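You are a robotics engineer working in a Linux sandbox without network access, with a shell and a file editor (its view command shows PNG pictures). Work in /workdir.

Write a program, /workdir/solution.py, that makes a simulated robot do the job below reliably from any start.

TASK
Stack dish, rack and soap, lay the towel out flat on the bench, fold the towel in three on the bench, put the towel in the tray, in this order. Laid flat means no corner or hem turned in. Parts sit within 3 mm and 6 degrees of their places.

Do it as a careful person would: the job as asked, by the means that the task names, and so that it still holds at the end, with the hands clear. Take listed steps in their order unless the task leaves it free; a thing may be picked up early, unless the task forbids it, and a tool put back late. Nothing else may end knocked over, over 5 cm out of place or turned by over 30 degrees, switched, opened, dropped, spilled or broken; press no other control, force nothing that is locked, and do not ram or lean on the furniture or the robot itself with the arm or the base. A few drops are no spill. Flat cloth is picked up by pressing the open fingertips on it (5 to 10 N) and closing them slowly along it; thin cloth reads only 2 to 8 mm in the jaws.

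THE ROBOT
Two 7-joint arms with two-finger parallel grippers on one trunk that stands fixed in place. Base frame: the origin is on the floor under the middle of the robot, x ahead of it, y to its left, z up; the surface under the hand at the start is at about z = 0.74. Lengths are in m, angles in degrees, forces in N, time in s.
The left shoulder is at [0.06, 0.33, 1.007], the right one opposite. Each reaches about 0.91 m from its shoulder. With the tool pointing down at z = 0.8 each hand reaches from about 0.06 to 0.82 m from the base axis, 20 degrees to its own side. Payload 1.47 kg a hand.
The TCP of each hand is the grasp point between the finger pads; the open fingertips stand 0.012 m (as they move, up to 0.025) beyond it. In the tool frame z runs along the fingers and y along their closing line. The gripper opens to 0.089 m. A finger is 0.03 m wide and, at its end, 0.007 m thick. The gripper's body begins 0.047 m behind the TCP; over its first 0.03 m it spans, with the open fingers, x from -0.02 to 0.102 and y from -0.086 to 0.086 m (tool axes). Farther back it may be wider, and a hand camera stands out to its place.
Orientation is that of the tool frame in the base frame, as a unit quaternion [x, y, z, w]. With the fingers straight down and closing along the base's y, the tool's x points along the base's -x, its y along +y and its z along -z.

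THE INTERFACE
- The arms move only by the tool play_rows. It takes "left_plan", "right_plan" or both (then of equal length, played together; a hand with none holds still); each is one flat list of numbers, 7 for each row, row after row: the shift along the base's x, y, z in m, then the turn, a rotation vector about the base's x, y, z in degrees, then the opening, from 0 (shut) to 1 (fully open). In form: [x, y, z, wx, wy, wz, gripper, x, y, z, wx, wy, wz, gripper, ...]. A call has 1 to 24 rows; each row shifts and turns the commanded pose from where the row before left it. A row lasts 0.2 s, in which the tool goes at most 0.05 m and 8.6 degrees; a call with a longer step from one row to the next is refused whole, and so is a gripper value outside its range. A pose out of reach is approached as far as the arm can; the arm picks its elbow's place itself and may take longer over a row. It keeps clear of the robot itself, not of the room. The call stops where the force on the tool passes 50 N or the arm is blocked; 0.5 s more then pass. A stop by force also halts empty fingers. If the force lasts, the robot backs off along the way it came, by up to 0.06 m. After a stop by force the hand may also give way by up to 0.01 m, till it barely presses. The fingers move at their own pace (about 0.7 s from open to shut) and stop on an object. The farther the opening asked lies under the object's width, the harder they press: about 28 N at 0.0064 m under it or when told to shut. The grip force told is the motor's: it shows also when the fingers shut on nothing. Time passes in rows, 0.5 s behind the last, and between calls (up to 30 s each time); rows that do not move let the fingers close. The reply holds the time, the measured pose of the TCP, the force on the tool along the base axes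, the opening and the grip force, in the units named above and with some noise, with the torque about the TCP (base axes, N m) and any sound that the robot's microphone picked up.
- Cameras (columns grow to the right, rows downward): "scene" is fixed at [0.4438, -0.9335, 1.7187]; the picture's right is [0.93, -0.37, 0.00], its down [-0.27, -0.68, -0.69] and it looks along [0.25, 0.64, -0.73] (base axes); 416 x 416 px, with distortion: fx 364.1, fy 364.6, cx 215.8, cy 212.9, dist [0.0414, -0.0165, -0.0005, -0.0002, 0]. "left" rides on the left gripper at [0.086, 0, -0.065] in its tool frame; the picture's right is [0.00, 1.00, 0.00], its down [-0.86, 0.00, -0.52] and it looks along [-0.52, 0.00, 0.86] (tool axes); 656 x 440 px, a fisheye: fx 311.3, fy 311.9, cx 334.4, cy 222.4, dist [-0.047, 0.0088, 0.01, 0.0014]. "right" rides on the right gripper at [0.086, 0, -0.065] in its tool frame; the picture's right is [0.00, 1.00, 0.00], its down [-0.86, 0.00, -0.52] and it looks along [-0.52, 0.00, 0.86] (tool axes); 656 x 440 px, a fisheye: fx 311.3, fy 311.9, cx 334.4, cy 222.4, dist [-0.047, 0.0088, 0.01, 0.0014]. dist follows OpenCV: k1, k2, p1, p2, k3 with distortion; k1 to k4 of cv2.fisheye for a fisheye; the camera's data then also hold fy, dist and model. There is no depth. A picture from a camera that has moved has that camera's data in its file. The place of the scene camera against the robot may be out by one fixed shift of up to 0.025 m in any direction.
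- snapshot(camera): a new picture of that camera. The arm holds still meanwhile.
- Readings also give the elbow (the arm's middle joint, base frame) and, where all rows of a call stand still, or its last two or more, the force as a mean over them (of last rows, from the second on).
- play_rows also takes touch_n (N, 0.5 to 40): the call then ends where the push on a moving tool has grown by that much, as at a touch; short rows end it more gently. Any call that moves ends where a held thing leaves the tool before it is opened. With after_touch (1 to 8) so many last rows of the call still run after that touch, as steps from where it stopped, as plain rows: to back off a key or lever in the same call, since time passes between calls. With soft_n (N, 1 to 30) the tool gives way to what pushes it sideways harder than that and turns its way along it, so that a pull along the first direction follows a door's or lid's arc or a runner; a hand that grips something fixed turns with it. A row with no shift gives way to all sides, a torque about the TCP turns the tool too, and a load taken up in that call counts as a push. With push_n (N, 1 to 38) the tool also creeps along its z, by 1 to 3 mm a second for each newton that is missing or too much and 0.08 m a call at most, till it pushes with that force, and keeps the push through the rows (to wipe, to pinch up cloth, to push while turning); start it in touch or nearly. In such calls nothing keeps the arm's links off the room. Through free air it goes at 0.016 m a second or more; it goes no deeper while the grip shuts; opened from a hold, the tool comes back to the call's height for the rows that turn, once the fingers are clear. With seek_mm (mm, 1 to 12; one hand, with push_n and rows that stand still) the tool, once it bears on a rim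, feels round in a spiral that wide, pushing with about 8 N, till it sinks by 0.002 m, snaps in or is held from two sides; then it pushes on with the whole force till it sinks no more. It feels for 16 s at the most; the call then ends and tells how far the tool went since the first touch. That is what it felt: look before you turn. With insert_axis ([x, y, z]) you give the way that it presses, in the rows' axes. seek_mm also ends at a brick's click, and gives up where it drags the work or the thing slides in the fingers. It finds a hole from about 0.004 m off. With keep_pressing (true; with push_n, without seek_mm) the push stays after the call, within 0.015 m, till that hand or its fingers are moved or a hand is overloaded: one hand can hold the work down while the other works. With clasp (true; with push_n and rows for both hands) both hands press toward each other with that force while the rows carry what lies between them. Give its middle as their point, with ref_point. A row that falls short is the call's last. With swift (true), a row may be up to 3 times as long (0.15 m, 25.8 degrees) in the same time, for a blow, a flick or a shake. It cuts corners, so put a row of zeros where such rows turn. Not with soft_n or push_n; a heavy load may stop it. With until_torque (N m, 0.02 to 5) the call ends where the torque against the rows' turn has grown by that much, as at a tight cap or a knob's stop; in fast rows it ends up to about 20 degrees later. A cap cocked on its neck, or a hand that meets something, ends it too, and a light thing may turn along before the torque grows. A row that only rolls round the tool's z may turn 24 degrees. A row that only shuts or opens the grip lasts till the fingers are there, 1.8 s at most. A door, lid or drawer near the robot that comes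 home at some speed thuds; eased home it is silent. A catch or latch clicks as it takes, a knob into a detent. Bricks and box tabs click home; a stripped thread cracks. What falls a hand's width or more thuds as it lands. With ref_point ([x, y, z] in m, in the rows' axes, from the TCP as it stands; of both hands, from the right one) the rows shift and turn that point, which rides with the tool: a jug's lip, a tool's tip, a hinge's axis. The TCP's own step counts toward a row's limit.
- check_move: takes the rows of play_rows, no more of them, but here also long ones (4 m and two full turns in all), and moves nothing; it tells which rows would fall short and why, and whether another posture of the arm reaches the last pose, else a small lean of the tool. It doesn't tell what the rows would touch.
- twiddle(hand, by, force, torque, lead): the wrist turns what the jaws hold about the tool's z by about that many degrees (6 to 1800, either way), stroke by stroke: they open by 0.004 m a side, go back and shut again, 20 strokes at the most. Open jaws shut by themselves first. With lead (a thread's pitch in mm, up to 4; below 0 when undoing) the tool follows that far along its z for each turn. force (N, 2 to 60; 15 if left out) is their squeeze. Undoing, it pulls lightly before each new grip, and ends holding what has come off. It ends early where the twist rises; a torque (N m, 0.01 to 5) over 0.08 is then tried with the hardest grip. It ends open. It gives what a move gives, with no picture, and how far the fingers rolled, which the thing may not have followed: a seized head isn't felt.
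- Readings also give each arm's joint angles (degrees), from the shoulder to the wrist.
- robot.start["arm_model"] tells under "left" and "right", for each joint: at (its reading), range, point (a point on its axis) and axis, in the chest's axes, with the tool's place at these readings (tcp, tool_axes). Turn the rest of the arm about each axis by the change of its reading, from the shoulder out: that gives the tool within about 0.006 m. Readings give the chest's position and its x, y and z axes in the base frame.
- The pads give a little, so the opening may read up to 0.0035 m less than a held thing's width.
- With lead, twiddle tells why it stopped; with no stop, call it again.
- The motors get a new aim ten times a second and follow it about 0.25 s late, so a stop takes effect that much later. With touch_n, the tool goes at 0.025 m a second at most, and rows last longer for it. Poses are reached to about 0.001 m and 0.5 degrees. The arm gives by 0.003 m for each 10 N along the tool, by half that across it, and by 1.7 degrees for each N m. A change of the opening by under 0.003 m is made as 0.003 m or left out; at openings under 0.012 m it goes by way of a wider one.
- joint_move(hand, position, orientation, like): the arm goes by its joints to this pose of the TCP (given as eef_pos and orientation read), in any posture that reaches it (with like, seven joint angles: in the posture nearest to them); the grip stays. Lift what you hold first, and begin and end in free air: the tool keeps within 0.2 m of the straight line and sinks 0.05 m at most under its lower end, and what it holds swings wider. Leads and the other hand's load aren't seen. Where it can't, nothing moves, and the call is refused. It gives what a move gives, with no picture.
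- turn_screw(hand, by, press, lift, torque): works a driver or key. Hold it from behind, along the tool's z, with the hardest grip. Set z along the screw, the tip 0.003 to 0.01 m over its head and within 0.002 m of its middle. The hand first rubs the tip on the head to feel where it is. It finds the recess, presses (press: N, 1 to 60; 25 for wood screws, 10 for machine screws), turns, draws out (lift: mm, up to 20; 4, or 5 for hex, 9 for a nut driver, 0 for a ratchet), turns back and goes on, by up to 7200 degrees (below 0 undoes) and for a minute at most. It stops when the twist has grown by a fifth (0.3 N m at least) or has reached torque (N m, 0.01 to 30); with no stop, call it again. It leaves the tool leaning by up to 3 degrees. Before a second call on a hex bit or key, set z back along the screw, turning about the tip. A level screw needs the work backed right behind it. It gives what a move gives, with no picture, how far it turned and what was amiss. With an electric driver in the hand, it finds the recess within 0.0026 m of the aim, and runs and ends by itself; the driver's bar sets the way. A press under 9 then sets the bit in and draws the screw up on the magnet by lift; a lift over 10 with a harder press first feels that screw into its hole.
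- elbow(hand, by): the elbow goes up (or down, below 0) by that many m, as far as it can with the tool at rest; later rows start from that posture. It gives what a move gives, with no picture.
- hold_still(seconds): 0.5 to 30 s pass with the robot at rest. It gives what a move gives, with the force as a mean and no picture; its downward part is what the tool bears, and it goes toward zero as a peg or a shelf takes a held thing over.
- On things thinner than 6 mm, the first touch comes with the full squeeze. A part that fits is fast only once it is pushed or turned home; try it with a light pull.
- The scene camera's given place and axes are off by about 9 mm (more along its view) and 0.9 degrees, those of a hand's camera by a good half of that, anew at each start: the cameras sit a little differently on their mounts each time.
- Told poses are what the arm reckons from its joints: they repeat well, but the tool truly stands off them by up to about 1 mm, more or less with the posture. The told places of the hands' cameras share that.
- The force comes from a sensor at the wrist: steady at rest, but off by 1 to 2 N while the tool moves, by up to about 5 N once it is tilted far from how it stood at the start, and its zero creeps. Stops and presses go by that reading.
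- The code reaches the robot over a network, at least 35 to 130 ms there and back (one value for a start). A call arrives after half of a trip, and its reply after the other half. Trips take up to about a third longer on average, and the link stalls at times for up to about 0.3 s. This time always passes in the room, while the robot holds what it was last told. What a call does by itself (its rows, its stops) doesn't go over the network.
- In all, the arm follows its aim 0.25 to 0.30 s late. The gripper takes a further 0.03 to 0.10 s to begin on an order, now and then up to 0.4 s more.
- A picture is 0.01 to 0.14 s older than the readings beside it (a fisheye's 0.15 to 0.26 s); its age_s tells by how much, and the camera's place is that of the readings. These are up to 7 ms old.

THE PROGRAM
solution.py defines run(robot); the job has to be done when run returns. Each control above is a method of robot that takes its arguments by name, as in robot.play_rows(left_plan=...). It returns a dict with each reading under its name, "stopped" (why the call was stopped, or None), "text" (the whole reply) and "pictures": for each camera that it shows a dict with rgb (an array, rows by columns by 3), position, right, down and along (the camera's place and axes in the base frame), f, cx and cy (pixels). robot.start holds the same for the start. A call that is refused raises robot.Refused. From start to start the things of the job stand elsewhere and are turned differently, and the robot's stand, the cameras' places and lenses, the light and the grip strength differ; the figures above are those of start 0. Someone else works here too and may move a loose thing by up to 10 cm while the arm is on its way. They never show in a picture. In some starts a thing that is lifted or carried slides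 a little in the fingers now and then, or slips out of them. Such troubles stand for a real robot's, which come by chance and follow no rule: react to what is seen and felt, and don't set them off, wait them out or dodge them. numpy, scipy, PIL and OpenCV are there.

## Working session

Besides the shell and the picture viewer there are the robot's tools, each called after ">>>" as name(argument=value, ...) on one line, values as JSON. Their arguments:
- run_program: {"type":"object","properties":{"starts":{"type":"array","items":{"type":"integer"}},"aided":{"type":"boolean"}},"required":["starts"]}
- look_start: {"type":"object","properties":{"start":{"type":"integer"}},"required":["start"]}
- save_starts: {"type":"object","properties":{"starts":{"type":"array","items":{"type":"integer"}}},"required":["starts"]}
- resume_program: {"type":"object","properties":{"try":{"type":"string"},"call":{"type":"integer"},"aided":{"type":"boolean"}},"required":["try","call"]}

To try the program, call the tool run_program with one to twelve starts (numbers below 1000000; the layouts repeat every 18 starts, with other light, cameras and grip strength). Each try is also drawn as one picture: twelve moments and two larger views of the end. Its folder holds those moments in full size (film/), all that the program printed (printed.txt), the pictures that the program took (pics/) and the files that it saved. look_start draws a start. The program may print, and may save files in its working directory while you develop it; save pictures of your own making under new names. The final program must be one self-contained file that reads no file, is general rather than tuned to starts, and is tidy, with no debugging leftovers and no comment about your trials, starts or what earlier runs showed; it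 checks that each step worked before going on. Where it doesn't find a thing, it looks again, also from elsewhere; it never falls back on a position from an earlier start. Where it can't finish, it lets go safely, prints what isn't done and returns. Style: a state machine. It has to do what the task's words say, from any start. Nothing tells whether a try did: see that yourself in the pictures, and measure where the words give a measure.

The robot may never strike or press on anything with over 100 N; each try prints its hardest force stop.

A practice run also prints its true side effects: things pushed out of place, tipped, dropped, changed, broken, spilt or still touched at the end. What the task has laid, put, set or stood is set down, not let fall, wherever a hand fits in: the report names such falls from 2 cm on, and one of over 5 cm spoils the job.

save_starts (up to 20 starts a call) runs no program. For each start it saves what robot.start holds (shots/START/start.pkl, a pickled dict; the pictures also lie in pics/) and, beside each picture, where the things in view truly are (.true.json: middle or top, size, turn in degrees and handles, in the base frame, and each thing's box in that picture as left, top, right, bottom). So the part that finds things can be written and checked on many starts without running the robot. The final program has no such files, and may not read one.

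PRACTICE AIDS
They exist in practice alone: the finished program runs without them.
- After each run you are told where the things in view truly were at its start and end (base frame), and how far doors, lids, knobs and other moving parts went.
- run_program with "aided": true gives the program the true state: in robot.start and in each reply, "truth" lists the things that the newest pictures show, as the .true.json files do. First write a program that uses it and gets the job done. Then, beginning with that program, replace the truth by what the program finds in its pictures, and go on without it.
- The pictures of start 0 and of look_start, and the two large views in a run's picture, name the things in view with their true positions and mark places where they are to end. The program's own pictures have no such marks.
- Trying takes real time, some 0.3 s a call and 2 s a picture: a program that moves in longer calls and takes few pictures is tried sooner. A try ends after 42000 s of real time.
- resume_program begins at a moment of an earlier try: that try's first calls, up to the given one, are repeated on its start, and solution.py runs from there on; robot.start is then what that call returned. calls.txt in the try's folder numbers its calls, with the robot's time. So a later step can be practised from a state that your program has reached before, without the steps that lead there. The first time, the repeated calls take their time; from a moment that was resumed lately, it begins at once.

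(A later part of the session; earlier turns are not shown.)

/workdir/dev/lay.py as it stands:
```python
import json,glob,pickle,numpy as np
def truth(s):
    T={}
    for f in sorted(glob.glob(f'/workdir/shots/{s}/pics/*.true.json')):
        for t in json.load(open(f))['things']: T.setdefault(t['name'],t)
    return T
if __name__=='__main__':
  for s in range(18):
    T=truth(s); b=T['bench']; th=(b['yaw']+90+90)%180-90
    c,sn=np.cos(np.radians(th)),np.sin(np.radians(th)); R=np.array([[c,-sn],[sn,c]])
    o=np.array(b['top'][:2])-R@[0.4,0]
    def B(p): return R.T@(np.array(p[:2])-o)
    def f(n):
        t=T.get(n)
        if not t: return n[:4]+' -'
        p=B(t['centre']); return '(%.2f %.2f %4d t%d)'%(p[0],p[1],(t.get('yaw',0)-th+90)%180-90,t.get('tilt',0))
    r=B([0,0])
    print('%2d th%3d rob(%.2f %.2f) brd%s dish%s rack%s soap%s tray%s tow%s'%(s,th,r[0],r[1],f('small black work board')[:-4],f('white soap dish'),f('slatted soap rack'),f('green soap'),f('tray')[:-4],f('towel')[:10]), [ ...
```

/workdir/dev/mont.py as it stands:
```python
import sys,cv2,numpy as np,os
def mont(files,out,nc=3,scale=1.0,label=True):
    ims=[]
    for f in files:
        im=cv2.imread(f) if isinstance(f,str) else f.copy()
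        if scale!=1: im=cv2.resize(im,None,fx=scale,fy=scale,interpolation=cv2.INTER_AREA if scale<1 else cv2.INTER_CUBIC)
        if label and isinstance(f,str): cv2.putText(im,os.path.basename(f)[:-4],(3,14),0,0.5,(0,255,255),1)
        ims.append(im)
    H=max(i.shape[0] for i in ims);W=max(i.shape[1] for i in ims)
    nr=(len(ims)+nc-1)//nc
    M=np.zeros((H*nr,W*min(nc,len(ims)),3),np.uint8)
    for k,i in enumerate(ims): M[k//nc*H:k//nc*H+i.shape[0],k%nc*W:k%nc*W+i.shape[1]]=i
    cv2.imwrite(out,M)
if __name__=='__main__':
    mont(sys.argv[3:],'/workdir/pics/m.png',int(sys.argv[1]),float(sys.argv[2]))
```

```bash
cd /workdir; cat src/j_job.py; cat dev/rep.py dev/top.py dev/mk.sh
```

```text
# ---------------------------------------------------------------- the job

STEPS = ("stack dish, rack and soap", "lay the towel out flat", "fold the towel in three", "put the towel in the tray")
MOST_TROUBLES = 30
MOST_SECONDS = 3000.0


class Job:
    """The state machine. Each state is a method that does or checks one step and gives the next state."""

    def __init__(self, robot):
        self.rig = Rig(robot)
        self.eyes = Eyes(self.rig)
        self.stacker = self.hands = self.opener = self.folder = self.carrier = None
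        self.tray = self.clutter = self.sheet = self.choice = self.whereabouts = self.interrupted = None
        self.recovery = self.look_round
        self.undone = set(STEPS)
        self.folds = self.hangs = self.smoothings = self.layings = 0
        self.free_end = NEAR

    def run(self):
        state, troubles = self.look_round, 0
        while state:
            try:
                state = state()
            except (Trouble, self.rig.robot.Refused) as trouble:
                print(f"{state.__name__}: {trouble}")
                state, troubles = self.recovery, troubles + 1
            if state and (troubles > MOST_TROUBLES or self.rig.now["clock"] > MOST_SECONDS):
                break
        self.withdraw()
        print("Not done: " + "; ".join(step for step in STEPS if step in self.undone) if self.undone else "Done.")

    def withdraw(self):
        """Sets down whatever is still held, and takes both hands clear."""
        for step in (self.stacker and self.stacker.put_back, self.hands and self.hands.put_down,
                     lambda: self.eyes.park("left"), lambda: self.eyes.park("right")):
            try:
                if step:
                    step()
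            except (Trouble, self.rig.robot.Refused) as trouble:
                print(f"withdraw: {trouble}")

    # ---- the stack

    def look_round(self):
        rig, eyes = self.rig, self.eyes
        views = [eyes.look(h) for h in HANDS]
        bench = rig.bench = rig.bench or find_bench(views)
        for aside in (-0.3, 0.3, -0.1, 0.1, None):
            board = find_board(views, bench)
            self.tray = next(filter(None, (find_tray(view, bench) for view in views[::-1])), None)
            if board and self.tray:
                break
            if aside is None:
                raise Trouble("the work board or the tray is not in sight")
            hand = "left" if aside > 0 else "right"
            eyes.park(OTHER[hand])
            views.append(eyes.look_over(hand, bench.place([-0.2, aside]), 0.4, 0, 20))
        self.clutter = find_clutter(views, bench, [Patch(board.middle, board.angle, board.size + 0.15), self.tray])
        self.stacker = Stacker(rig, eyes, "left", board)
        eyes.park("right")
        self.stacker.survey()
        self.recovery, self.interrupted = self.find_parts, self.set_dish
        return self.set_dish if len(self.stacker.parts) == len(SIZES) else self.find_parts

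    def find_parts(self):
        self.stacker.put_back()
        self.stacker.relocate()
        return self.interrupted

    def set_dish(self):
        self.stacker.set_dish()
        if not self.stacker.inspect("dish"):
            raise Trouble("the dish does not stand level")
        return self.set_rack

    def set_rack(self):
        self.interrupted = self.set_rack
        self.stacker.see_seated("rack")
        return self.set_soap

    def set_soap(self):
        self.interrupted = self.set_soap
        self.stacker.see_seated("soap")
        self.undone.discard(STEPS[0])
        return self.plan_room if self.undone else None

    # ---- the towel

    def plan_room(self):
        top = Worktop(self.rig, self.stacker.board, self.tray, [self.stacker.parts["dish"].patch] + self.clutter)
        self.hands = Hands(self.rig, self.eyes, top)
        self.opener, self.folder, self.carrier = Opener(self.hands), Folder(self.hands), Carrier(self.hands)
        self.recovery, self.whereabouts = self.put_down, self.hands.site
        return self.look_at_towel

    def put_down(self):
        self.hands.put_down()
        return self.look_at_towel

    def look_at_towel(self):
        self.sheet = self.hands.overlook(self.whereabouts.middle, self.whereabouts.angle, CLOTH_Z + self.folds * LAYER / 2)
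        self.whereabouts = self.hands.site
        return (self.check_flat, self.check_first_fold, self.check_packet)[self.folds]

    def check_flat(self):
        self.folds = 0
        self.undone.update(STEPS[1:])
        frame = self.sheet.frame(self.hands.site.angle)
        if self.sheet.looks_folded(frame, 0):
            self.undone.discard(STEPS[1])
            self.smoothings, pull = 0, self.folder.pull_needed(frame)
            if pull is not None and self.folder.hem_grasps(hem_of(frame, NEAR), NEAR):
                self.choice = (frame, NEAR, TOWEL_SIZE[0] / 3, 1, pull)
                return self.fold
        return self.choose_hem

    def choose_hem(self):
        """A hem to lay the towel anew by: best the one that hung free when it was last laid."""
        sheet, angle = self.sheet, self.hands.site.angle
        if sheet.area > HALF_OPEN and self.smoothings < 5:
            for end, hem in ((self.free_end, sheet.hem(angle, self.free_end)), (-self.free_end, sheet.hem(angle, -self.free_end)),
                             (NEAR, sheet.edge(angle, NEAR))):
                if hem and self.folder.hem_grasps(hem, end):
                    self.choice = (hem, end, NEAR if end == self.free_end == NEAR and hem.size[1] > 0.27 else FAR)
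                    return self.smooth
        return self.pick_up

    def pick_up(self):
        self.hangs = self.smoothings = 0
        self.opener.take_heap(self.sheet)
        return self.take_lowest_tip

    def take_lowest_tip(self):
        self.opener.hang()
        self.opener.trail()
        self.hangs += 1
        if self.opener.drop > 0.43:
            return self.take_corners
        if self.hangs > 3:
            raise Trouble("no corner comes to hang lowest")
        self.opener.hand_over()
        return self.take_lowest_tip

    def take_corners(self):
        self.opener.trail_peaks()
        self.opener.take_peak()
        if self.folder.spread() > TOWEL_SIZE[1]:
            raise Trouble("the hands do not hold a short hem")
        self.folder.lay_out()
        self.free_end = NEAR
        return self.look_at_towel

    def smooth(self):
        hem, end, lead = self.choice
        self.smoothings += 1
        self.folder.take_hem(self.sheet, hem, end)
        self.folder.lay_anew(lead)
        self.free_end = -lead
        return self.look_at_towel

    def fold(self):
        self.folds += 1
        self.free_end = FAR
        self.folder.fold(self.sheet, *self.choice)
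        return self.look_at_towel

    def check_first_fold(self):
        self.folds = 1
        frame = self.sheet.frame(self.hands.site.angle)
        if self.sheet.looks_folded(frame, 1) and self.folder.hem_grasps(hem_of(frame, FAR), FAR):
            self.choice = (frame, FAR, frame.size[0] / 2 - 0.003, 2)
            return self.fold
        return self.check_flat

    def check_packet(self):
        sheet, top = self.sheet, self.hands.top
        top.tray = find_tray(sheet.views[0], self.rig.bench) or top.tray
        if not sheet.looks_folded(sheet.frame(sheet.box.angle + 90), 2):
            return self.check_first_fold
        self.undone.discard(STEPS[2])
        overhang, self.choice = top.tray.gap(sheet.outline).max(), self.carrier.plan(sheet.box)
        if overhang < (0.0 if self.choice and self.layings < 3 else 0.01):
            self.undone.discard(STEPS[3])
            return self.check_stack
        return self.carry if self.choice else self.check_flat

    def carry(self):
        self.whereabouts = self.sheet.box
        self.carrier.take(self.sheet, self.choice)
        self.carrier.lay()
        self.layings += 1
        self.whereabouts = self.hands.top.tray
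        return self.look_at_towel

    def check_stack(self):
        self.eyes.park("right")
        self.undone.add(STEPS[0])
        self.recovery = self.find_parts
        return self.set_soap


def run(robot):
    Job(robot).run()
"""rep.py RUN [starts]: compact log"""
import sys,glob,re
run=sys.argv[1]; SHORT=dict(look_round='',set_dish='D',set_rack='R',set_soap='S',find_parts='find',pick_up='HEAP',take_corners='PEAK',carry='CARRY',fold='FOLD',check_stack='END')
for d in sorted(glob.glob(f'/workdir/runs/{run}_start*'),key=lambda d:int(d.split('start')[1])):
    n=d.split('start')[1]
    if len(sys.argv)>2 and n not in sys.argv[2:]: continue
    out=[]; t=0; op={}; call=0
    for l in open(d+'/debug.txt'):
        l=l.strip(); w=l.split()
        m=re.match(r'# (\d+) \S+ t([\d.]+) (\w) .* op ([\d.]+)',l)
        if m: call=m[1]; t=float(m[2]); op[m[3]]=float(m[4])
        if l.startswith('DROP'): out.append('d%.0f'%(100*float(w[1])))
        elif l.startswith('FAIL'): out.append('[#%s %s]'%(call,' '.join(w[2:])[:90]))
        elif l.startswith('< pinch'): out.append(('p' if 'True' in l else 'MISS')+'%d/%d'%tuple(round(1000*op.get(h,0)) if op.get(h,1)<0.03 else 0 for h in 'lr'))
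        elif l.startswith('< spread'): out.append('sp%.0f'%(100*float(w[2])))
        elif l.startswith('STATE plan_room'): out.append('@%d'%t)
        elif l.startswith('STATE') and SHORT.get(w[1]): out.append(SHORT[w[1]])
        elif l.startswith('> take_hem') and out[-1][0]=='{': out.append('HEM'+'nf'[w[-1]=='1'])
        elif l.startswith('> lay_anew'): out.append('>'+'nf'[w[-1]=='1'])
        elif l.startswith('VARIANT'): out.append(w[1])
        elif l.startswith('RESULT'): out.append('{%s}'%l[7:].replace(' 0.',' .'))
        elif l.startswith('PRINT') and w[1] in('Done.','Not','withdraw:'): out.append(l[6:60])
        elif 'Error' in l or 'REFUSED' in l or ('stopped' in l.lower() and l[0]=='#' and 'touch_n' not in l and 'held thing' not in l): out.append('!!'+l[:30]+l[-90:])
    print(n+('(%d)'%(int(n)%18) if int(n)>17 else ''),' '.join(out),'t%d'%t)
"""top.py RUN [starts] : rectified overlook pictures"""
exec(open('/workdir/dev/h.py').read())
def rect(g,e,half=0.27,pitch=0.002,mid=None):
    v=view_of(g,e,e['mount']); t=tr(e,'towel'); mid=(t['centre'] if t else v.camera()[0]) if mid is None else mid
    G=Grid(mid,half,CLOTH_Z,pitch); im=v.sample(v.rgb,v.project(G.points))[...,::-1]; im=np.clip(im*150/np.median(im[...,2]),0,255).astype(np.uint8).copy()
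    if t:
        for p in t['own_corners']: cv2.circle(im,tuple(G.pixels(p).astype(int)),2,(0,255,0) if p[2]<0.747 else (255,0,0),-1)
    return np.ascontiguousarray(np.rot90(im[::-1]))
if __name__=='__main__':
    run=sys.argv[1]; ims=[]
    for d in sorted(glob.glob(f'/workdir/runs/{run}_start*'),key=lambda d:int(d.split('start')[1])):
        n=d.split('start')[1]
        if len(sys.argv)>2 and n not in sys.argv[2:]: continue
        g,log=load_run(os.path.basename(d))
        for k,e in list(enumerate(log))[1:]:
            if e['tag']=='overlook':
                im=rect(g,e); t=tr(e,'towel'); cv2.putText(im,'%s[%d] %s'%(n,k,t['lies_open'] if t else ''),(3,14),0,0.5,(0,255,255),1); ims.append(im)
    mont(ims,'/workdir/pics/m.png',min(7,len(ims)),1)
#!/bin/bash
# usage: mk.sh experiment.py ... -> solution.py (dev build); no arguments: final build
cd /workdir; if [ $# = 0 ]; then cat src/[a-y]_*.py > solution.py; else cat src/[a-y]_*.py dev/x_common.py "$@" > solution.py; fi; python3 dev/smoke.py 2>&1 | tail -5
```

```bash
cd /workdir; python3 dev/rep.py 026; cat dev/x_common.py; cat dev/h.py; ls runs/026_start0 runs/026_start0/pics | head -30; df -h /workdir | tail -1
```

```text
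0 D R S @93 {0- .21 157x248 f686 d63} HEAP p0/9 d32 p7/8 d50 p6/8 PEAK p6/4 sp24 {0- .92 396x302 f913 d44} HEMf p6/6 >f {0+ .99 402x302 f966 d13} FOLD R1 p4/5 {1+ .66 264x310 f945 d14 short -2,0} {0- .66 264x310 f945 d14} HEMf p6/6 >f {0- .96 386x306 f967 d10} HEMn p8/7 >n {0- .95 399x304 f935 d26} HEMf p4/4 >f {0- .96 383x304 f982 d7} HEMn p8/8 >n {0- .96 402x304 f935 d26} HEMf p4/4 >f {0- .96 380x306 f982 d7} HEAP p7/0 d52 p7/8 PEAK p4/8 sp22 {0- .57 389x258 f673 d103} HEAP p0/8 d50 p7/5 PEAK p6/5 sp22 {0- .67 395x268 f755 d66} HEMf p4/5 >f Not done: lay the towel out flat; fold the towel in th t791
1 D R S @78 {0- .22 170x245 f649 d75} HEAP p0/11 d32 p5/10 d48 p5/4 PEAK p4/4 sp24 {0- .91 394x300 f922 d22} HEMn p7/6 >n {0+ 1.0 401x304 f983 d8} FOLD R0 p4/4 {1+ .67 264x310 f968 d9 short 8,9} {0- .67 264x310 f968 d9} HEMf p7/6 >f {0+ 1.0 401x303 f980 d9} FOLD R1 p6/6 {1+ .65 258x310 f948 d12 short -5,7} {0- .65 258x310 f948 d12} HEMf p6/6 >f {0- .97 385x308 f967 d11} HEMn p14/8 >n {0- .96 400x304 f933 d31} HEMf p6/4 >f {0+ 1.0 402x302 f982 d9} FOLD R2 p6/4 {1+ .68 270x304 f974 d9 short -2,4} FOLD R3 p6/4 {2+ .33 134x316 f947 d10 short 4,5} CARRY p0/12 {2+ .33 136x302 f935 d10 short 5,8} END S Done. t586
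2 D [#16 the dish has been moved] find D R S [#71 the soap does not sit in its place] find S @154 {0- .2 153x243 f684 d59} HEAP p8/0 d38 p8/7 d43 p8/6 PEAK p8/6 sp24 {0- .88 393x302 f877 d56} HEMn p7/4 >n {0+ 1.0 401x302 f979 d9} FOLD R1 p4/4 {1+ .67 268x310 f959 d9 short -5,-5} {0- .67 268x310 f959 d9} HEMf p4/6 >f {0+ 1.0 405x303 f972 d11} FOLD R2 p6/6 {1+ .69 270x308 f964 d10 short 4,3} {0- .69 270x308 f964 d10} HEMf p6/6 >f {0+ 1.0 404x303 f972 d10} FOLD R3 p6/6 {1+ .68 267x308 f968 d9 short 5,4} FOLD R0 p4/4 {2+ .34 131x318 f936 d12 short 11,11} CARRY p0/12 {2+ .33 137x314 f935 d15 short 10,16} END S Done. t599
3 D R S [#48 a move was stopped: stopped in row 6 (left hand): the held thing left the tool; the comman] find S @106 {0- .2 161x219 f707 d63} HEAP p11/0 d36 p10/5 d52 p7/5 PEAK p7/5 sp23 {0- .63 393x267 f709 d86} HEAP p7/0 d52 p6/4 PEAK p5/4 sp23 {0- .95 399x300 f935 d14} HEMn p6/6 >n {0- 1.0 404x304 f963 d13} HEMf p6/4 >f {0+ 1.0 405x303 f970 d10} FOLD R1 p4/4 {1+ .68 266x308 f960 d10 short 2,0} {0- .68 266x308 f960 d10} HEMf p6/6 >f {0+ 1.0 404x303 f969 d9} FOLD R2 p6/4 [#266 the right arm has no room for a move] {1- 1.0 398x302 f975 d10 short 3,5} {0+ 1.0 398x302 f975 d10} FOLD R3 p6/4 {1+ .68 266x307 f964 d8 short -4,-4} FOLD R0 p6/4 {2+ .35 137x315 f939 d12 short 8,13} CARRY p12/0 {2+ .34 144x312 f912 d16 short -19,-2} END S Done. t669
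5 D R S [#66 a move was stopped: stopped in row 13 (left hand): the held thing left the tool; the comma] find S @129 {0- .32 245x209 f721 d95} HEAP p0/7 d37 p8/7 d51 p5/6 PEAK p5/4 sp23 {0- .8 399x295 f802 d43} HEMn p7/7 >n {0+ 1.0 401x302 f977 d10} FOLD R2 p4/6 {1+ .68 267x303 f976 d8 short 3,1} {0- .68 267x303 f976 d8} HEMf p6/7 >f {0- .97 382x306 f976 d10} HEMn p8/8 >n {0- .96 398x304 f942 d23} HEMf p6/7 >f {0- .97 381x305 f977 d9} HEMn p8/8 >n {0- .97 402x304 f944 d25} HEMf p6/6 >f {0- .96 382x306 f979 d9} HEAP p0/4 d52 p4/4 PEAK p4/7 sp22 {0- .77 403x268 f851 d52} HEMn p6/5 >f {0- .79 401x275 f857 d49} HEMn p12/5 >f {0+ 1.0 404x304 f978 d11} FOLD R3 p4/4 Not done: fold the towel in three; put the towel in th t776
7 D R S @116 {0- .21 171x222 f680 d89} HEAP p0/9 d36 p8/8 d49 p8/8 PEAK p5/8 sp24 {0- .93 391x300 f939 d18} HEMn p6/6 >n {0+ 1.0 401x304 f978 d8} FOLD R2 p6/4 {1+ .68 268x305 f974 d8 short 1,2} {0- .68 268x305 f974 d8} HEMf p6/6 >f {0+ 1.0 401x302 f985 d9} FOLD R3 p6/4 {1+ .67 264x308 f975 d11 short 5,6} {0- .67 264x308 f975 d11} HEMf p7/7 >f {0+ 1.0 400x304 f978 d10} FOLD R0 p4/6 {1+ .67 266x306 f966 d11 short 6,11} FOLD R1 p6/4 {2+ .34 132x312 f960 d7 short 3,5} CARRY p0/11 {2+ .33 142x314 f938 d11 short 2,-5} END S Done. t555
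9 D R [#40 a move was stopped: stopped in row 7 (left hand): the held thing left the tool; the comman] find R [#55 a move was stopped: stopped in row 11 (left hand): the held thing left the tool; the comma] find R S @182 {0- .19 152x238 f675 d57} HEAP p0/12 d28 p6/11 d47 p6/5 PEAK p6/4 sp16 {0- .41 346x205 f693 d85} HEAP p6/0 d48 p6/4 PEAK p6/7 sp21 {0- .83 377x308 f849 d32} HEMn p15/8 >n {0- .91 374x308 f956 d10} HEMf p4/4 >f {0- .96 382x306 f976 d10} HEMn p7/6 >n {0- .94 386x308 f944 d14} HEMf p5/4 >f {0- .96 382x306 f975 d10} HEMn p7/7 >n {0- .95 398x307 f929 d24} HEAP p4/0 d51 p4/6 PEAK p4/7 sp23 Not done: lay the towel out flat; fold the towel in th t768
11 D R S @133 {0- .2 153x225 f678 d59} HEAP p12/0 d30 p11/7 d48 p5/7 PEAK p6/7 sp24 {0- .91 394x302 f903 d34} HEMn p6/6 >n {0+ 1.0 404x304 f971 d11} FOLD R0 p7/6 {1+ .67 264x306 f978 d10 short 11,16} {0- .67 264x306 f978 d10} HEMf p6/6 >f {0- .96 382x308 f972 d9} HEMn p8/8 >n {0- .96 401x302 f946 d28} HEMf p7/6 >f {0- .96 380x308 f977 d9} HEMn p8/8 >n {0- .97 403x304 f942 d30} HEMf p5/7 >f {0+ 1.0 400x302 f989 d10} FOLD R1 p4/6 {1+ .66 264x310 f960 d11 short 0,0} FOLD R2 p6/6 {2+ .34 134x310 f957 d7 short 2,1} CARRY p0/12 {2+ .34 143x303 f897 d18 short 6,-1} END S Done. t675
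13 D R S @93 {0- .2 158x220 f701 d59} HEAP p0/10 d32 p7/10 d52 p7/8 PEAK p6/7 sp22 {0- .84 393x301 f832 d47} HEMn p7/7 >n {0+ 1.0 400x302 f987 d7} FOLD R2 p4/4 {1+ .69 268x306 f973 d9 short 1,1} {0- .69 268x306 f973 d9} HEMf p7/4 >f {0+ 1.0 400x302 f983 d7} FOLD R3 p4/6 {1+ .68 265x305 f975 d10 short 3,2} {0- .68 265x305 f975 d10} HEMf p6/7 >f {0+ 1.0 400x302 f983 d9} FOLD R0 p6/6 {1+ .68 264x308 f968 d10 short 8,12} FOLD R1 p6/6 {2+ .35 136x312 f960 d9 short -1,0} CARRY p0/12 {2+ .34 138x305 f940 d13 short 10,2} END S Done. t547
14 D R S @103 {0- .21 167x224 f673 d84} HEAP p10/0 d35 p9/8 d43 p7/8 d45 p5/7 PEAK p7/7 sp24 {0- .73 294x392 f764 d72} HEMn p6/6 >n {0- .98 304x402 f963 d10} HEMn p6/6 >f {0- 1.0 305x404 f966 d12} HEMn p6/6 >n {0- .87 309x383 f878 d45} HEMn p6/6 >f {0- .96 304x390 f962 d16} HEMn p6/6 >n {0- .98 307x402 f948 d20} HEAP p0/4 d52 p7/4 PEAK p4/4 sp23 {0- .73 407x276 f769 d91} HEMf [#293 the towel has been moved] {0- .73 407x276 f769 d91} HEMf [#303 the towel has been moved] {0- .73 408x276 f767 d89} HEMf [#313 the towel has been moved] {0- .73 406x276 f770 d89} HEMf [#323 the towel has been moved] {0- .73 407x276 f768 d91} HEMf [#333 the towel has been moved] {0- .73 407x275 f768 d89} HEAP p4/0 d52 p4/7 Not done: lay the towel out flat; fold the towel in th t810
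15 D R S @100 {0- .2 165x231 f693 d56} HEAP p0/9 d39 p7/8 d44 p6/5 PEAK p4/5 sp23 {0- .84 384x300 f857 d44} HEMn p6/6 >n {0- 1.0 400x302 f973 d13} HEMf p6/7 >f {0+ 1.0 402x302 f980 d9} FOLD R1 p6/6 {1+ .68 266x308 f969 d10 short 0,0} {0- .68 266x308 f969 d10} HEMf p6/6 >f {0+ 1.0 399x301 f987 d9} FOLD R2 p6/6 {1+ .69 267x305 f976 d10 short 2,2} {0- .69 267x305 f976 d10} HEMf p6/7 >f {0+ 1.0 397x303 f984 d9} FOLD R3 p4/6 {1+ .68 265x303 f982 d10 short 0,0} FOLD R0 p6/4 {2+ .35 134x314 f958 d11 short 6,7} CARRY p0/12 {2+ .34 150x315 f914 d18 short -4,-12} END S Done. t584
16 D R S @107 {0- .2 159x238 f681 d59} HEAP p0/10 d36 p7/10 d52 p7/8 PEAK p4/8 sp22 {0- .85 393x302 f851 d48} HEMf p6/7 >f {0- .89 399x300 f878 d47} HEMf p6/8 >f {0- .91 398x301 f897 d36} HEMf p6/7 >f {0- .95 398x304 f926 d20} HEMn p6/6 >n {0+ .99 400x302 f979 d11} FOLD R0 p6/4 {1+ .66 264x306 f971 d10 short 7,9} {0- .66 264x306 f971 d10} HEMf p5/6 >f {0+ 1.0 401x303 f976 d10} FOLD R1 p6/6 {1+ .65 260x312 f955 d13 short 6,8} FOLD R2 p4/6 {2+ .33 130x310 f966 d7 short 5,5} CARRY p0/12 {2+ .34 144x306 f909 d14 short 0,-9} END S Done. t637

import time, pickle, traceback
T0=time.time(); LOG=[]; DBG=open('debug.txt','w'); TAG=['']
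np.set_printoptions(precision=4,suppress=True,linewidth=200)
def say(*a,_p=print): _p(*a,file=DBG,flush=True)
def brief(t):
    if t['name']=='towel': return 'towel open %.2f top %.3f c %s'%(t['lies_open'],t['top_z'],t['own_corners'])
    return '%s %s y%s t%s'%(t['name'].split()[-1],t['centre'],t['yaw'],t['tilt'])
class Spy:
    def __init__(s,robot): s.r=robot; s.n=0; s.last=robot.start; s.truth=robot.start.get('truth')
    def __getattr__(s,k):
        f=getattr(s.r,k)
        if k in('start','Refused') or not callable(f): return f
        def call(**kw):
            s.n+=1
            try: l=f(**kw)
            except s.r.Refused as e: say('#',s.n,k,'REFUSED',e); raise
            if k=='snapshot':
                h=kw['camera']; s.truth=l.get('truth')
                if h!='scene':
                    LOG.append(dict(hand=h,tag=TAG[0],call=s.n,mount=MOUNT[0][h].copy() if MOUNT else None,now={a:b for a,b in s.last.items() if a not in('pictures','truth','arm_model')},picture={a:b for a,b in l['pictures'][h].items() if a!='rgb'},truth=l.get('truth')))
                    pickle.dump(LOG,open('log.pkl','wb'))
                say('#',s.n,'LOOK',h,'[%d]'%(len(LOG)-1),*[brief(t) for t in l.get('truth',[]) if t['name'].split()[-1] in WATCH])
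                return l
            s.last=l
            hands=[kw['hand']] if 'hand' in kw else [h for h in HANDS if h+'_plan' in kw] or HANDS
            for h in hands:
                say('#',s.n,'%s%s t%.1f'%(k[:5],len(kw.get(h+'_plan',[]))//7 or '',l['clock']),h[0],l[h+'_eef_pos'],'F',l[h+'_contact_force'],*(['T',l[h+'_wrist_torque']] if 'touch_n' in kw else []),'op',l[h+'_opening'],l[h+'_finger_force'],'q',' '.join('%d'%v for v in l[h+'_joint angles']),*['%s=%s'%(a,b) for a,b in kw.items() if a.endswith('_n')],l['stopped'] or '',*[x for x in l['text'].split('\n') if 'reach' in x or 'sound' in x or 'heard' in x])
            return l
        return call
MOUNT=[]; WATCH=['dish','rack','soap']
def show(v):
    if isinstance(v,Part): return '%s%s y%.1f t%.1f s%.2f'%(v.kind,v.p,v.yaw,v.tilt,v.support)
    if isinstance(v,Patch): return 'patch%s a%.1f %s'%(v.middle,v.angle,v.size)
    if isinstance(v,Pose): return 'pose%s y%.0f l%s'%(v.p,v.yaw,v.lean.round())
    if isinstance(v,(tuple,list)): return '('+', '.join(show(x) for x in v[:6])+')'
    if isinstance(v,dict): return '{'+', '.join('%s:%s'%(k,show(x)) for k,x in v.items())+'}'
    if isinstance(v,View): return 'view'
    if isinstance(v,float): return '%.4f'%v
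    if type(v).__name__=='Tip': return 'tip%s o%.0f s%.0f'%(v.p.round(3),bearing(v.out),v.spread)
    if type(v).__name__=='Sheet': return 'sheet %s area %.3f'%(show(v.box),v.area/0.12)
    if callable(v): return ''
    return str(v)[:150]
def trace(cls,*names):
    for n in names:
        def wrapf(f,n):
            def g(*a,**k):
                say('>',n,*[show(x) for x in a[1:]]); TAG[0]=n
                try: r=f(*a,**k)
                except Trouble as e: say('<',n,'TROUBLE',e); raise
                if r is not None: say('<',n,show(r))
                return r
            return g
        setattr(cls,n,wrapf(getattr(cls,n),n))
def guarded(f):
    def run(robot):
        try: f(robot)
        except Exception as e: say(traceback.format_exc()); print('CRASH',repr(e)[:150])
    return run
"""dev header: loads the sources and gives offline helpers"""
import glob,pickle,sys,time,json,os
for _f in sorted(glob.glob('/workdir/src/[a-y]_*.py')): exec(compile(open(_f).read(),_f,'exec'))
sys.path.insert(0,'/workdir/dev')
from lay import truth
from mont import mont
np.set_printoptions(precision=3,suppress=True,linewidth=190)
class Fake:
    class Refused(Exception): pass
    def __init__(s,n): s.start=pickle.load(open(f'/workdir/shots/{n%18}/start.pkl','rb'))
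def true_bench(n):
    b=truth(n%18)['bench']; return Patch(b['top'],wrap(b['yaw']+90,180),(0.8,1.2))
def true_patch(n,name):
    t=truth(n%18)[name]; return Patch(t['centre'],t['yaw'],t['size'][:2])
def load_run(run):
    """-> rig, list of (entry, picture)"""
    n=int(run.split('start')[1]); log=pickle.load(open(f'/workdir/runs/{run}/log.pkl','rb'))
    files=[f for f in sorted(glob.glob(f'/workdir/runs/{run}/pics/*.png')) if not os.path.basename(f).startswith('000') and 'scene' not in f]
    g=Rig(Fake(n)); g.bench=true_bench(n)
    for e,f in zip(log,files[-len(log):]): e['picture']['rgb']=cv2.imread(f)[...,::-1].copy(); e['file']=f
    return g,log
def view_of(g,e,mount):
    g.now=e['now']; return View(g,e['hand'],e['picture'],mount)
NAMES={'dish':'white soap dish','rack':'slatted soap rack','soap':'green soap','board':'small black work board'}
def tr(e,kind):
    return next((t for t in e['truth'] or [] if t['name']==NAMES.get(kind,kind)),None)
def err(part,t):
    if part is None: return 'NONE'
    if t is None: return 'no truth s%.2f'%part.support
    d=(part.p-t['centre'])*1000
    return '(%.1f %.1f %.1f y%.1f t%.0f/%d s%.2f)'%(*d,wrap(part.yaw-t['yaw'],180),part.tilt,t['tilt'],part.support)
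def draw(view,parts,scale=2,pad=25):
    im=cv2.resize(view.rgb[...,::-1].astype(np.uint8),None,fx=scale,fy=scale,interpolation=cv2.INTER_CUBIC); al=[]
    for p in parts:
        if p is None: continue
        px=(view.project(p.edges(view.camera()[0])[0])+0.5)*scale-0.5; al.append(px)
        for u in px: cv2.circle(im,tuple((u*4).astype(int)),4,(0,0,255),-1,cv2.LINE_AA,2)
    if al:
        al=np.vstack(al); lo=np.maximum(al.min(0)-pad,0).astype(int); hi=(al.max(0)+pad).astype(int); im=im[lo[1]:hi[1],lo[0]:hi[0]]
    return im
runs/026_start0:
calls.txt
debug.txt
film
film.png
log.pkl
pics
printed.txt
solution.py

runs/026_start0/pics:
000_left.json
000_left.png
000_right.json
000_right.png
000_scene.json
000_scene.png
001_left.json
001_left.png
002_right.json
002_right.png
007_left.json
007_left.png
010_left.json
010_left.png
012_left.json
012_left.png
015_left.json
015_left.png
018_left.json
/dev/vda        252G  2.0G   80G   3% /
```

```bash
cd /workdir; python3 dev/top.py 026 0 5 && python3 -c "
import cv2; print(cv2.imread('pics/m.png').shape)"
```

```text
(1084, 1897, 3)
```

View /workdir/pics/m.png

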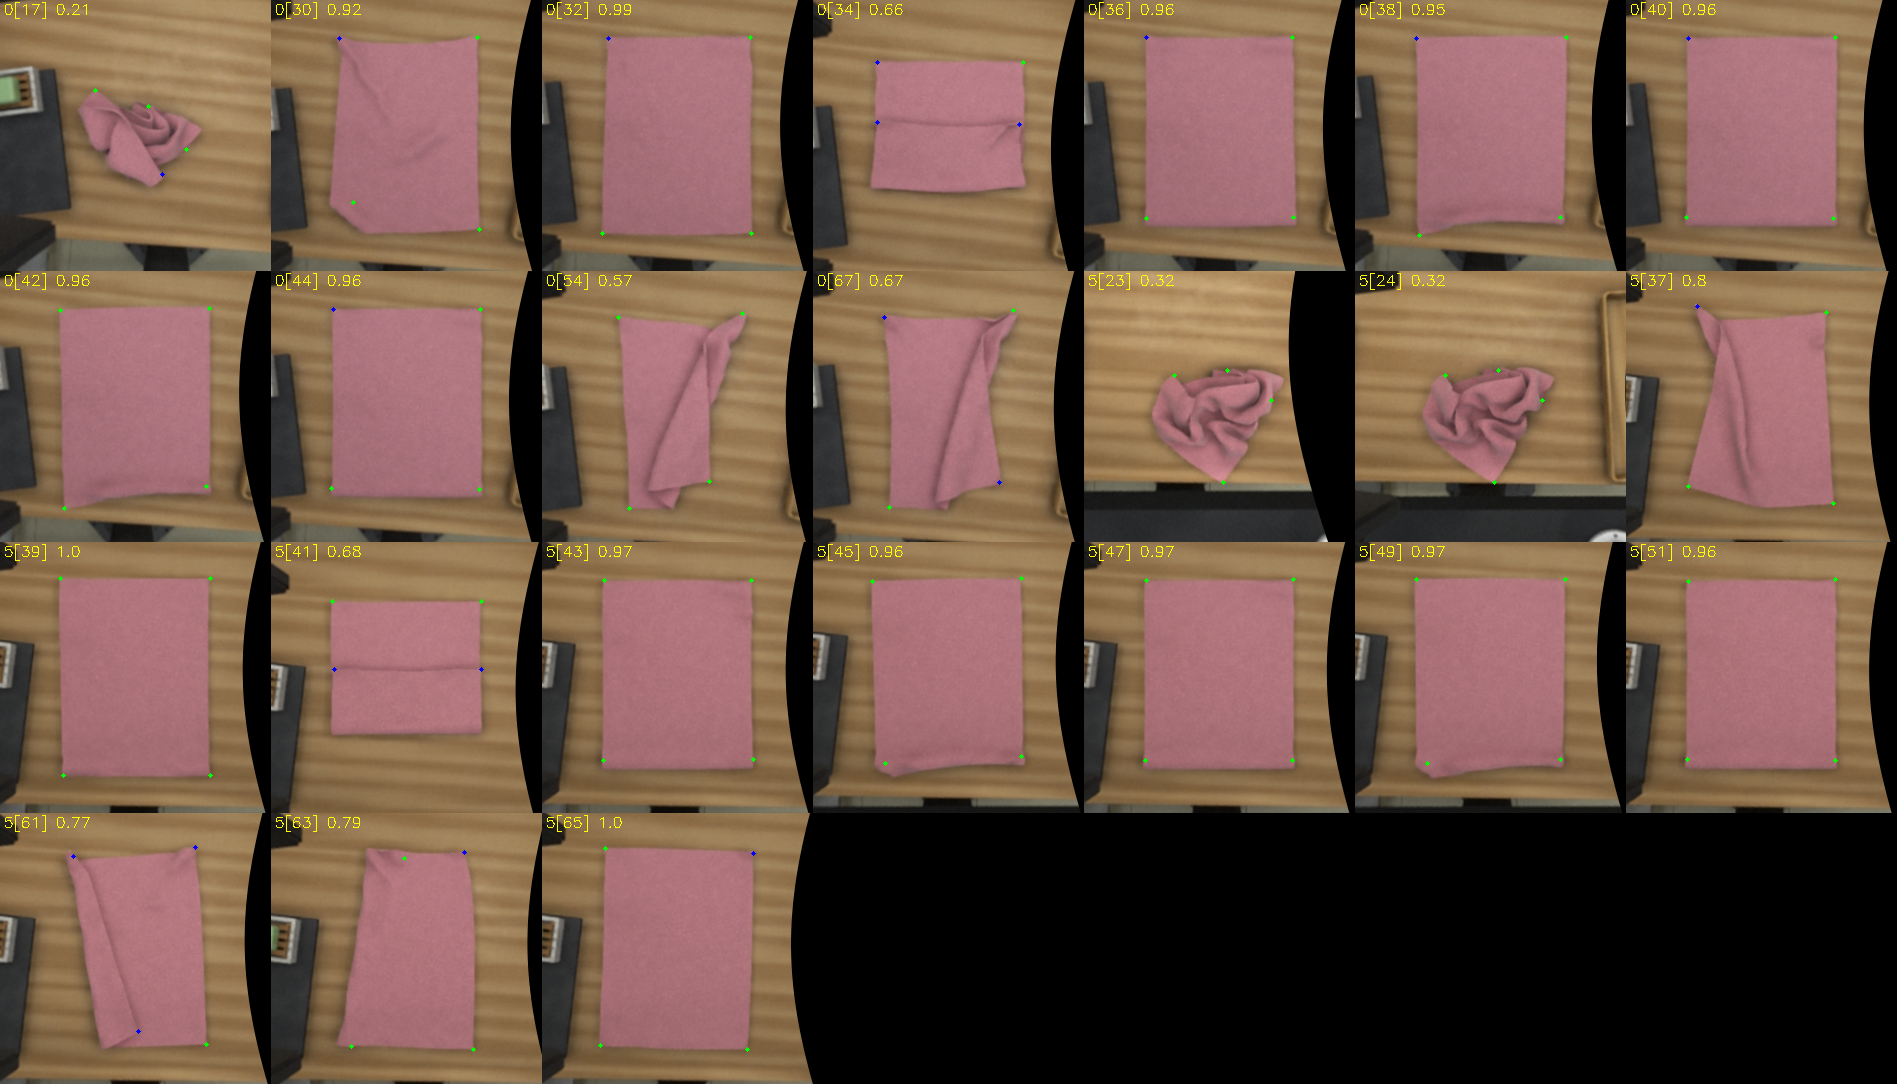

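```bash
cd /workdir; python3 dev/top.py 026 9 14 16 && python3 -c "
import cv2; im=cv2.imread('pics/m.png'); print(im.shape); cv2.imwrite('pics/m.png',im[:1084])"; grep -n "strays_from\|SITES" runs/026_start14/debug.txt | grep -v "^[0-9]*:>" | cut -c1-250
```

```text
(1626, 1897, 3)
108:SITES (patch[0.5645 0.0106] a0.0 [0. 0.], patch[ 0.4552 -0.0052] a0.0 [0. 0.], patch[ 0.4815 -0.124 ] a90.0 [0. 0.], patch[0.503  0.0374] a-90.0 [0. 0.]) {'left': array([-0.0049, -0.0026, -0.0015,  0.0046, -0.0046, -0.0011]), 'right': array([0., 
272:< strays_from 0.005333072
316:< strays_from 0.0039412053
361:< strays_from 0.003731936
403:< strays_from 0.005825609
447:< strays_from 0.003
583:< strays_from 0.02361687
613:< strays_from 0.02499862
643:< strays_from 0.02377107
673:< strays_from 0.023
703:< strays_from 0.026214262
```

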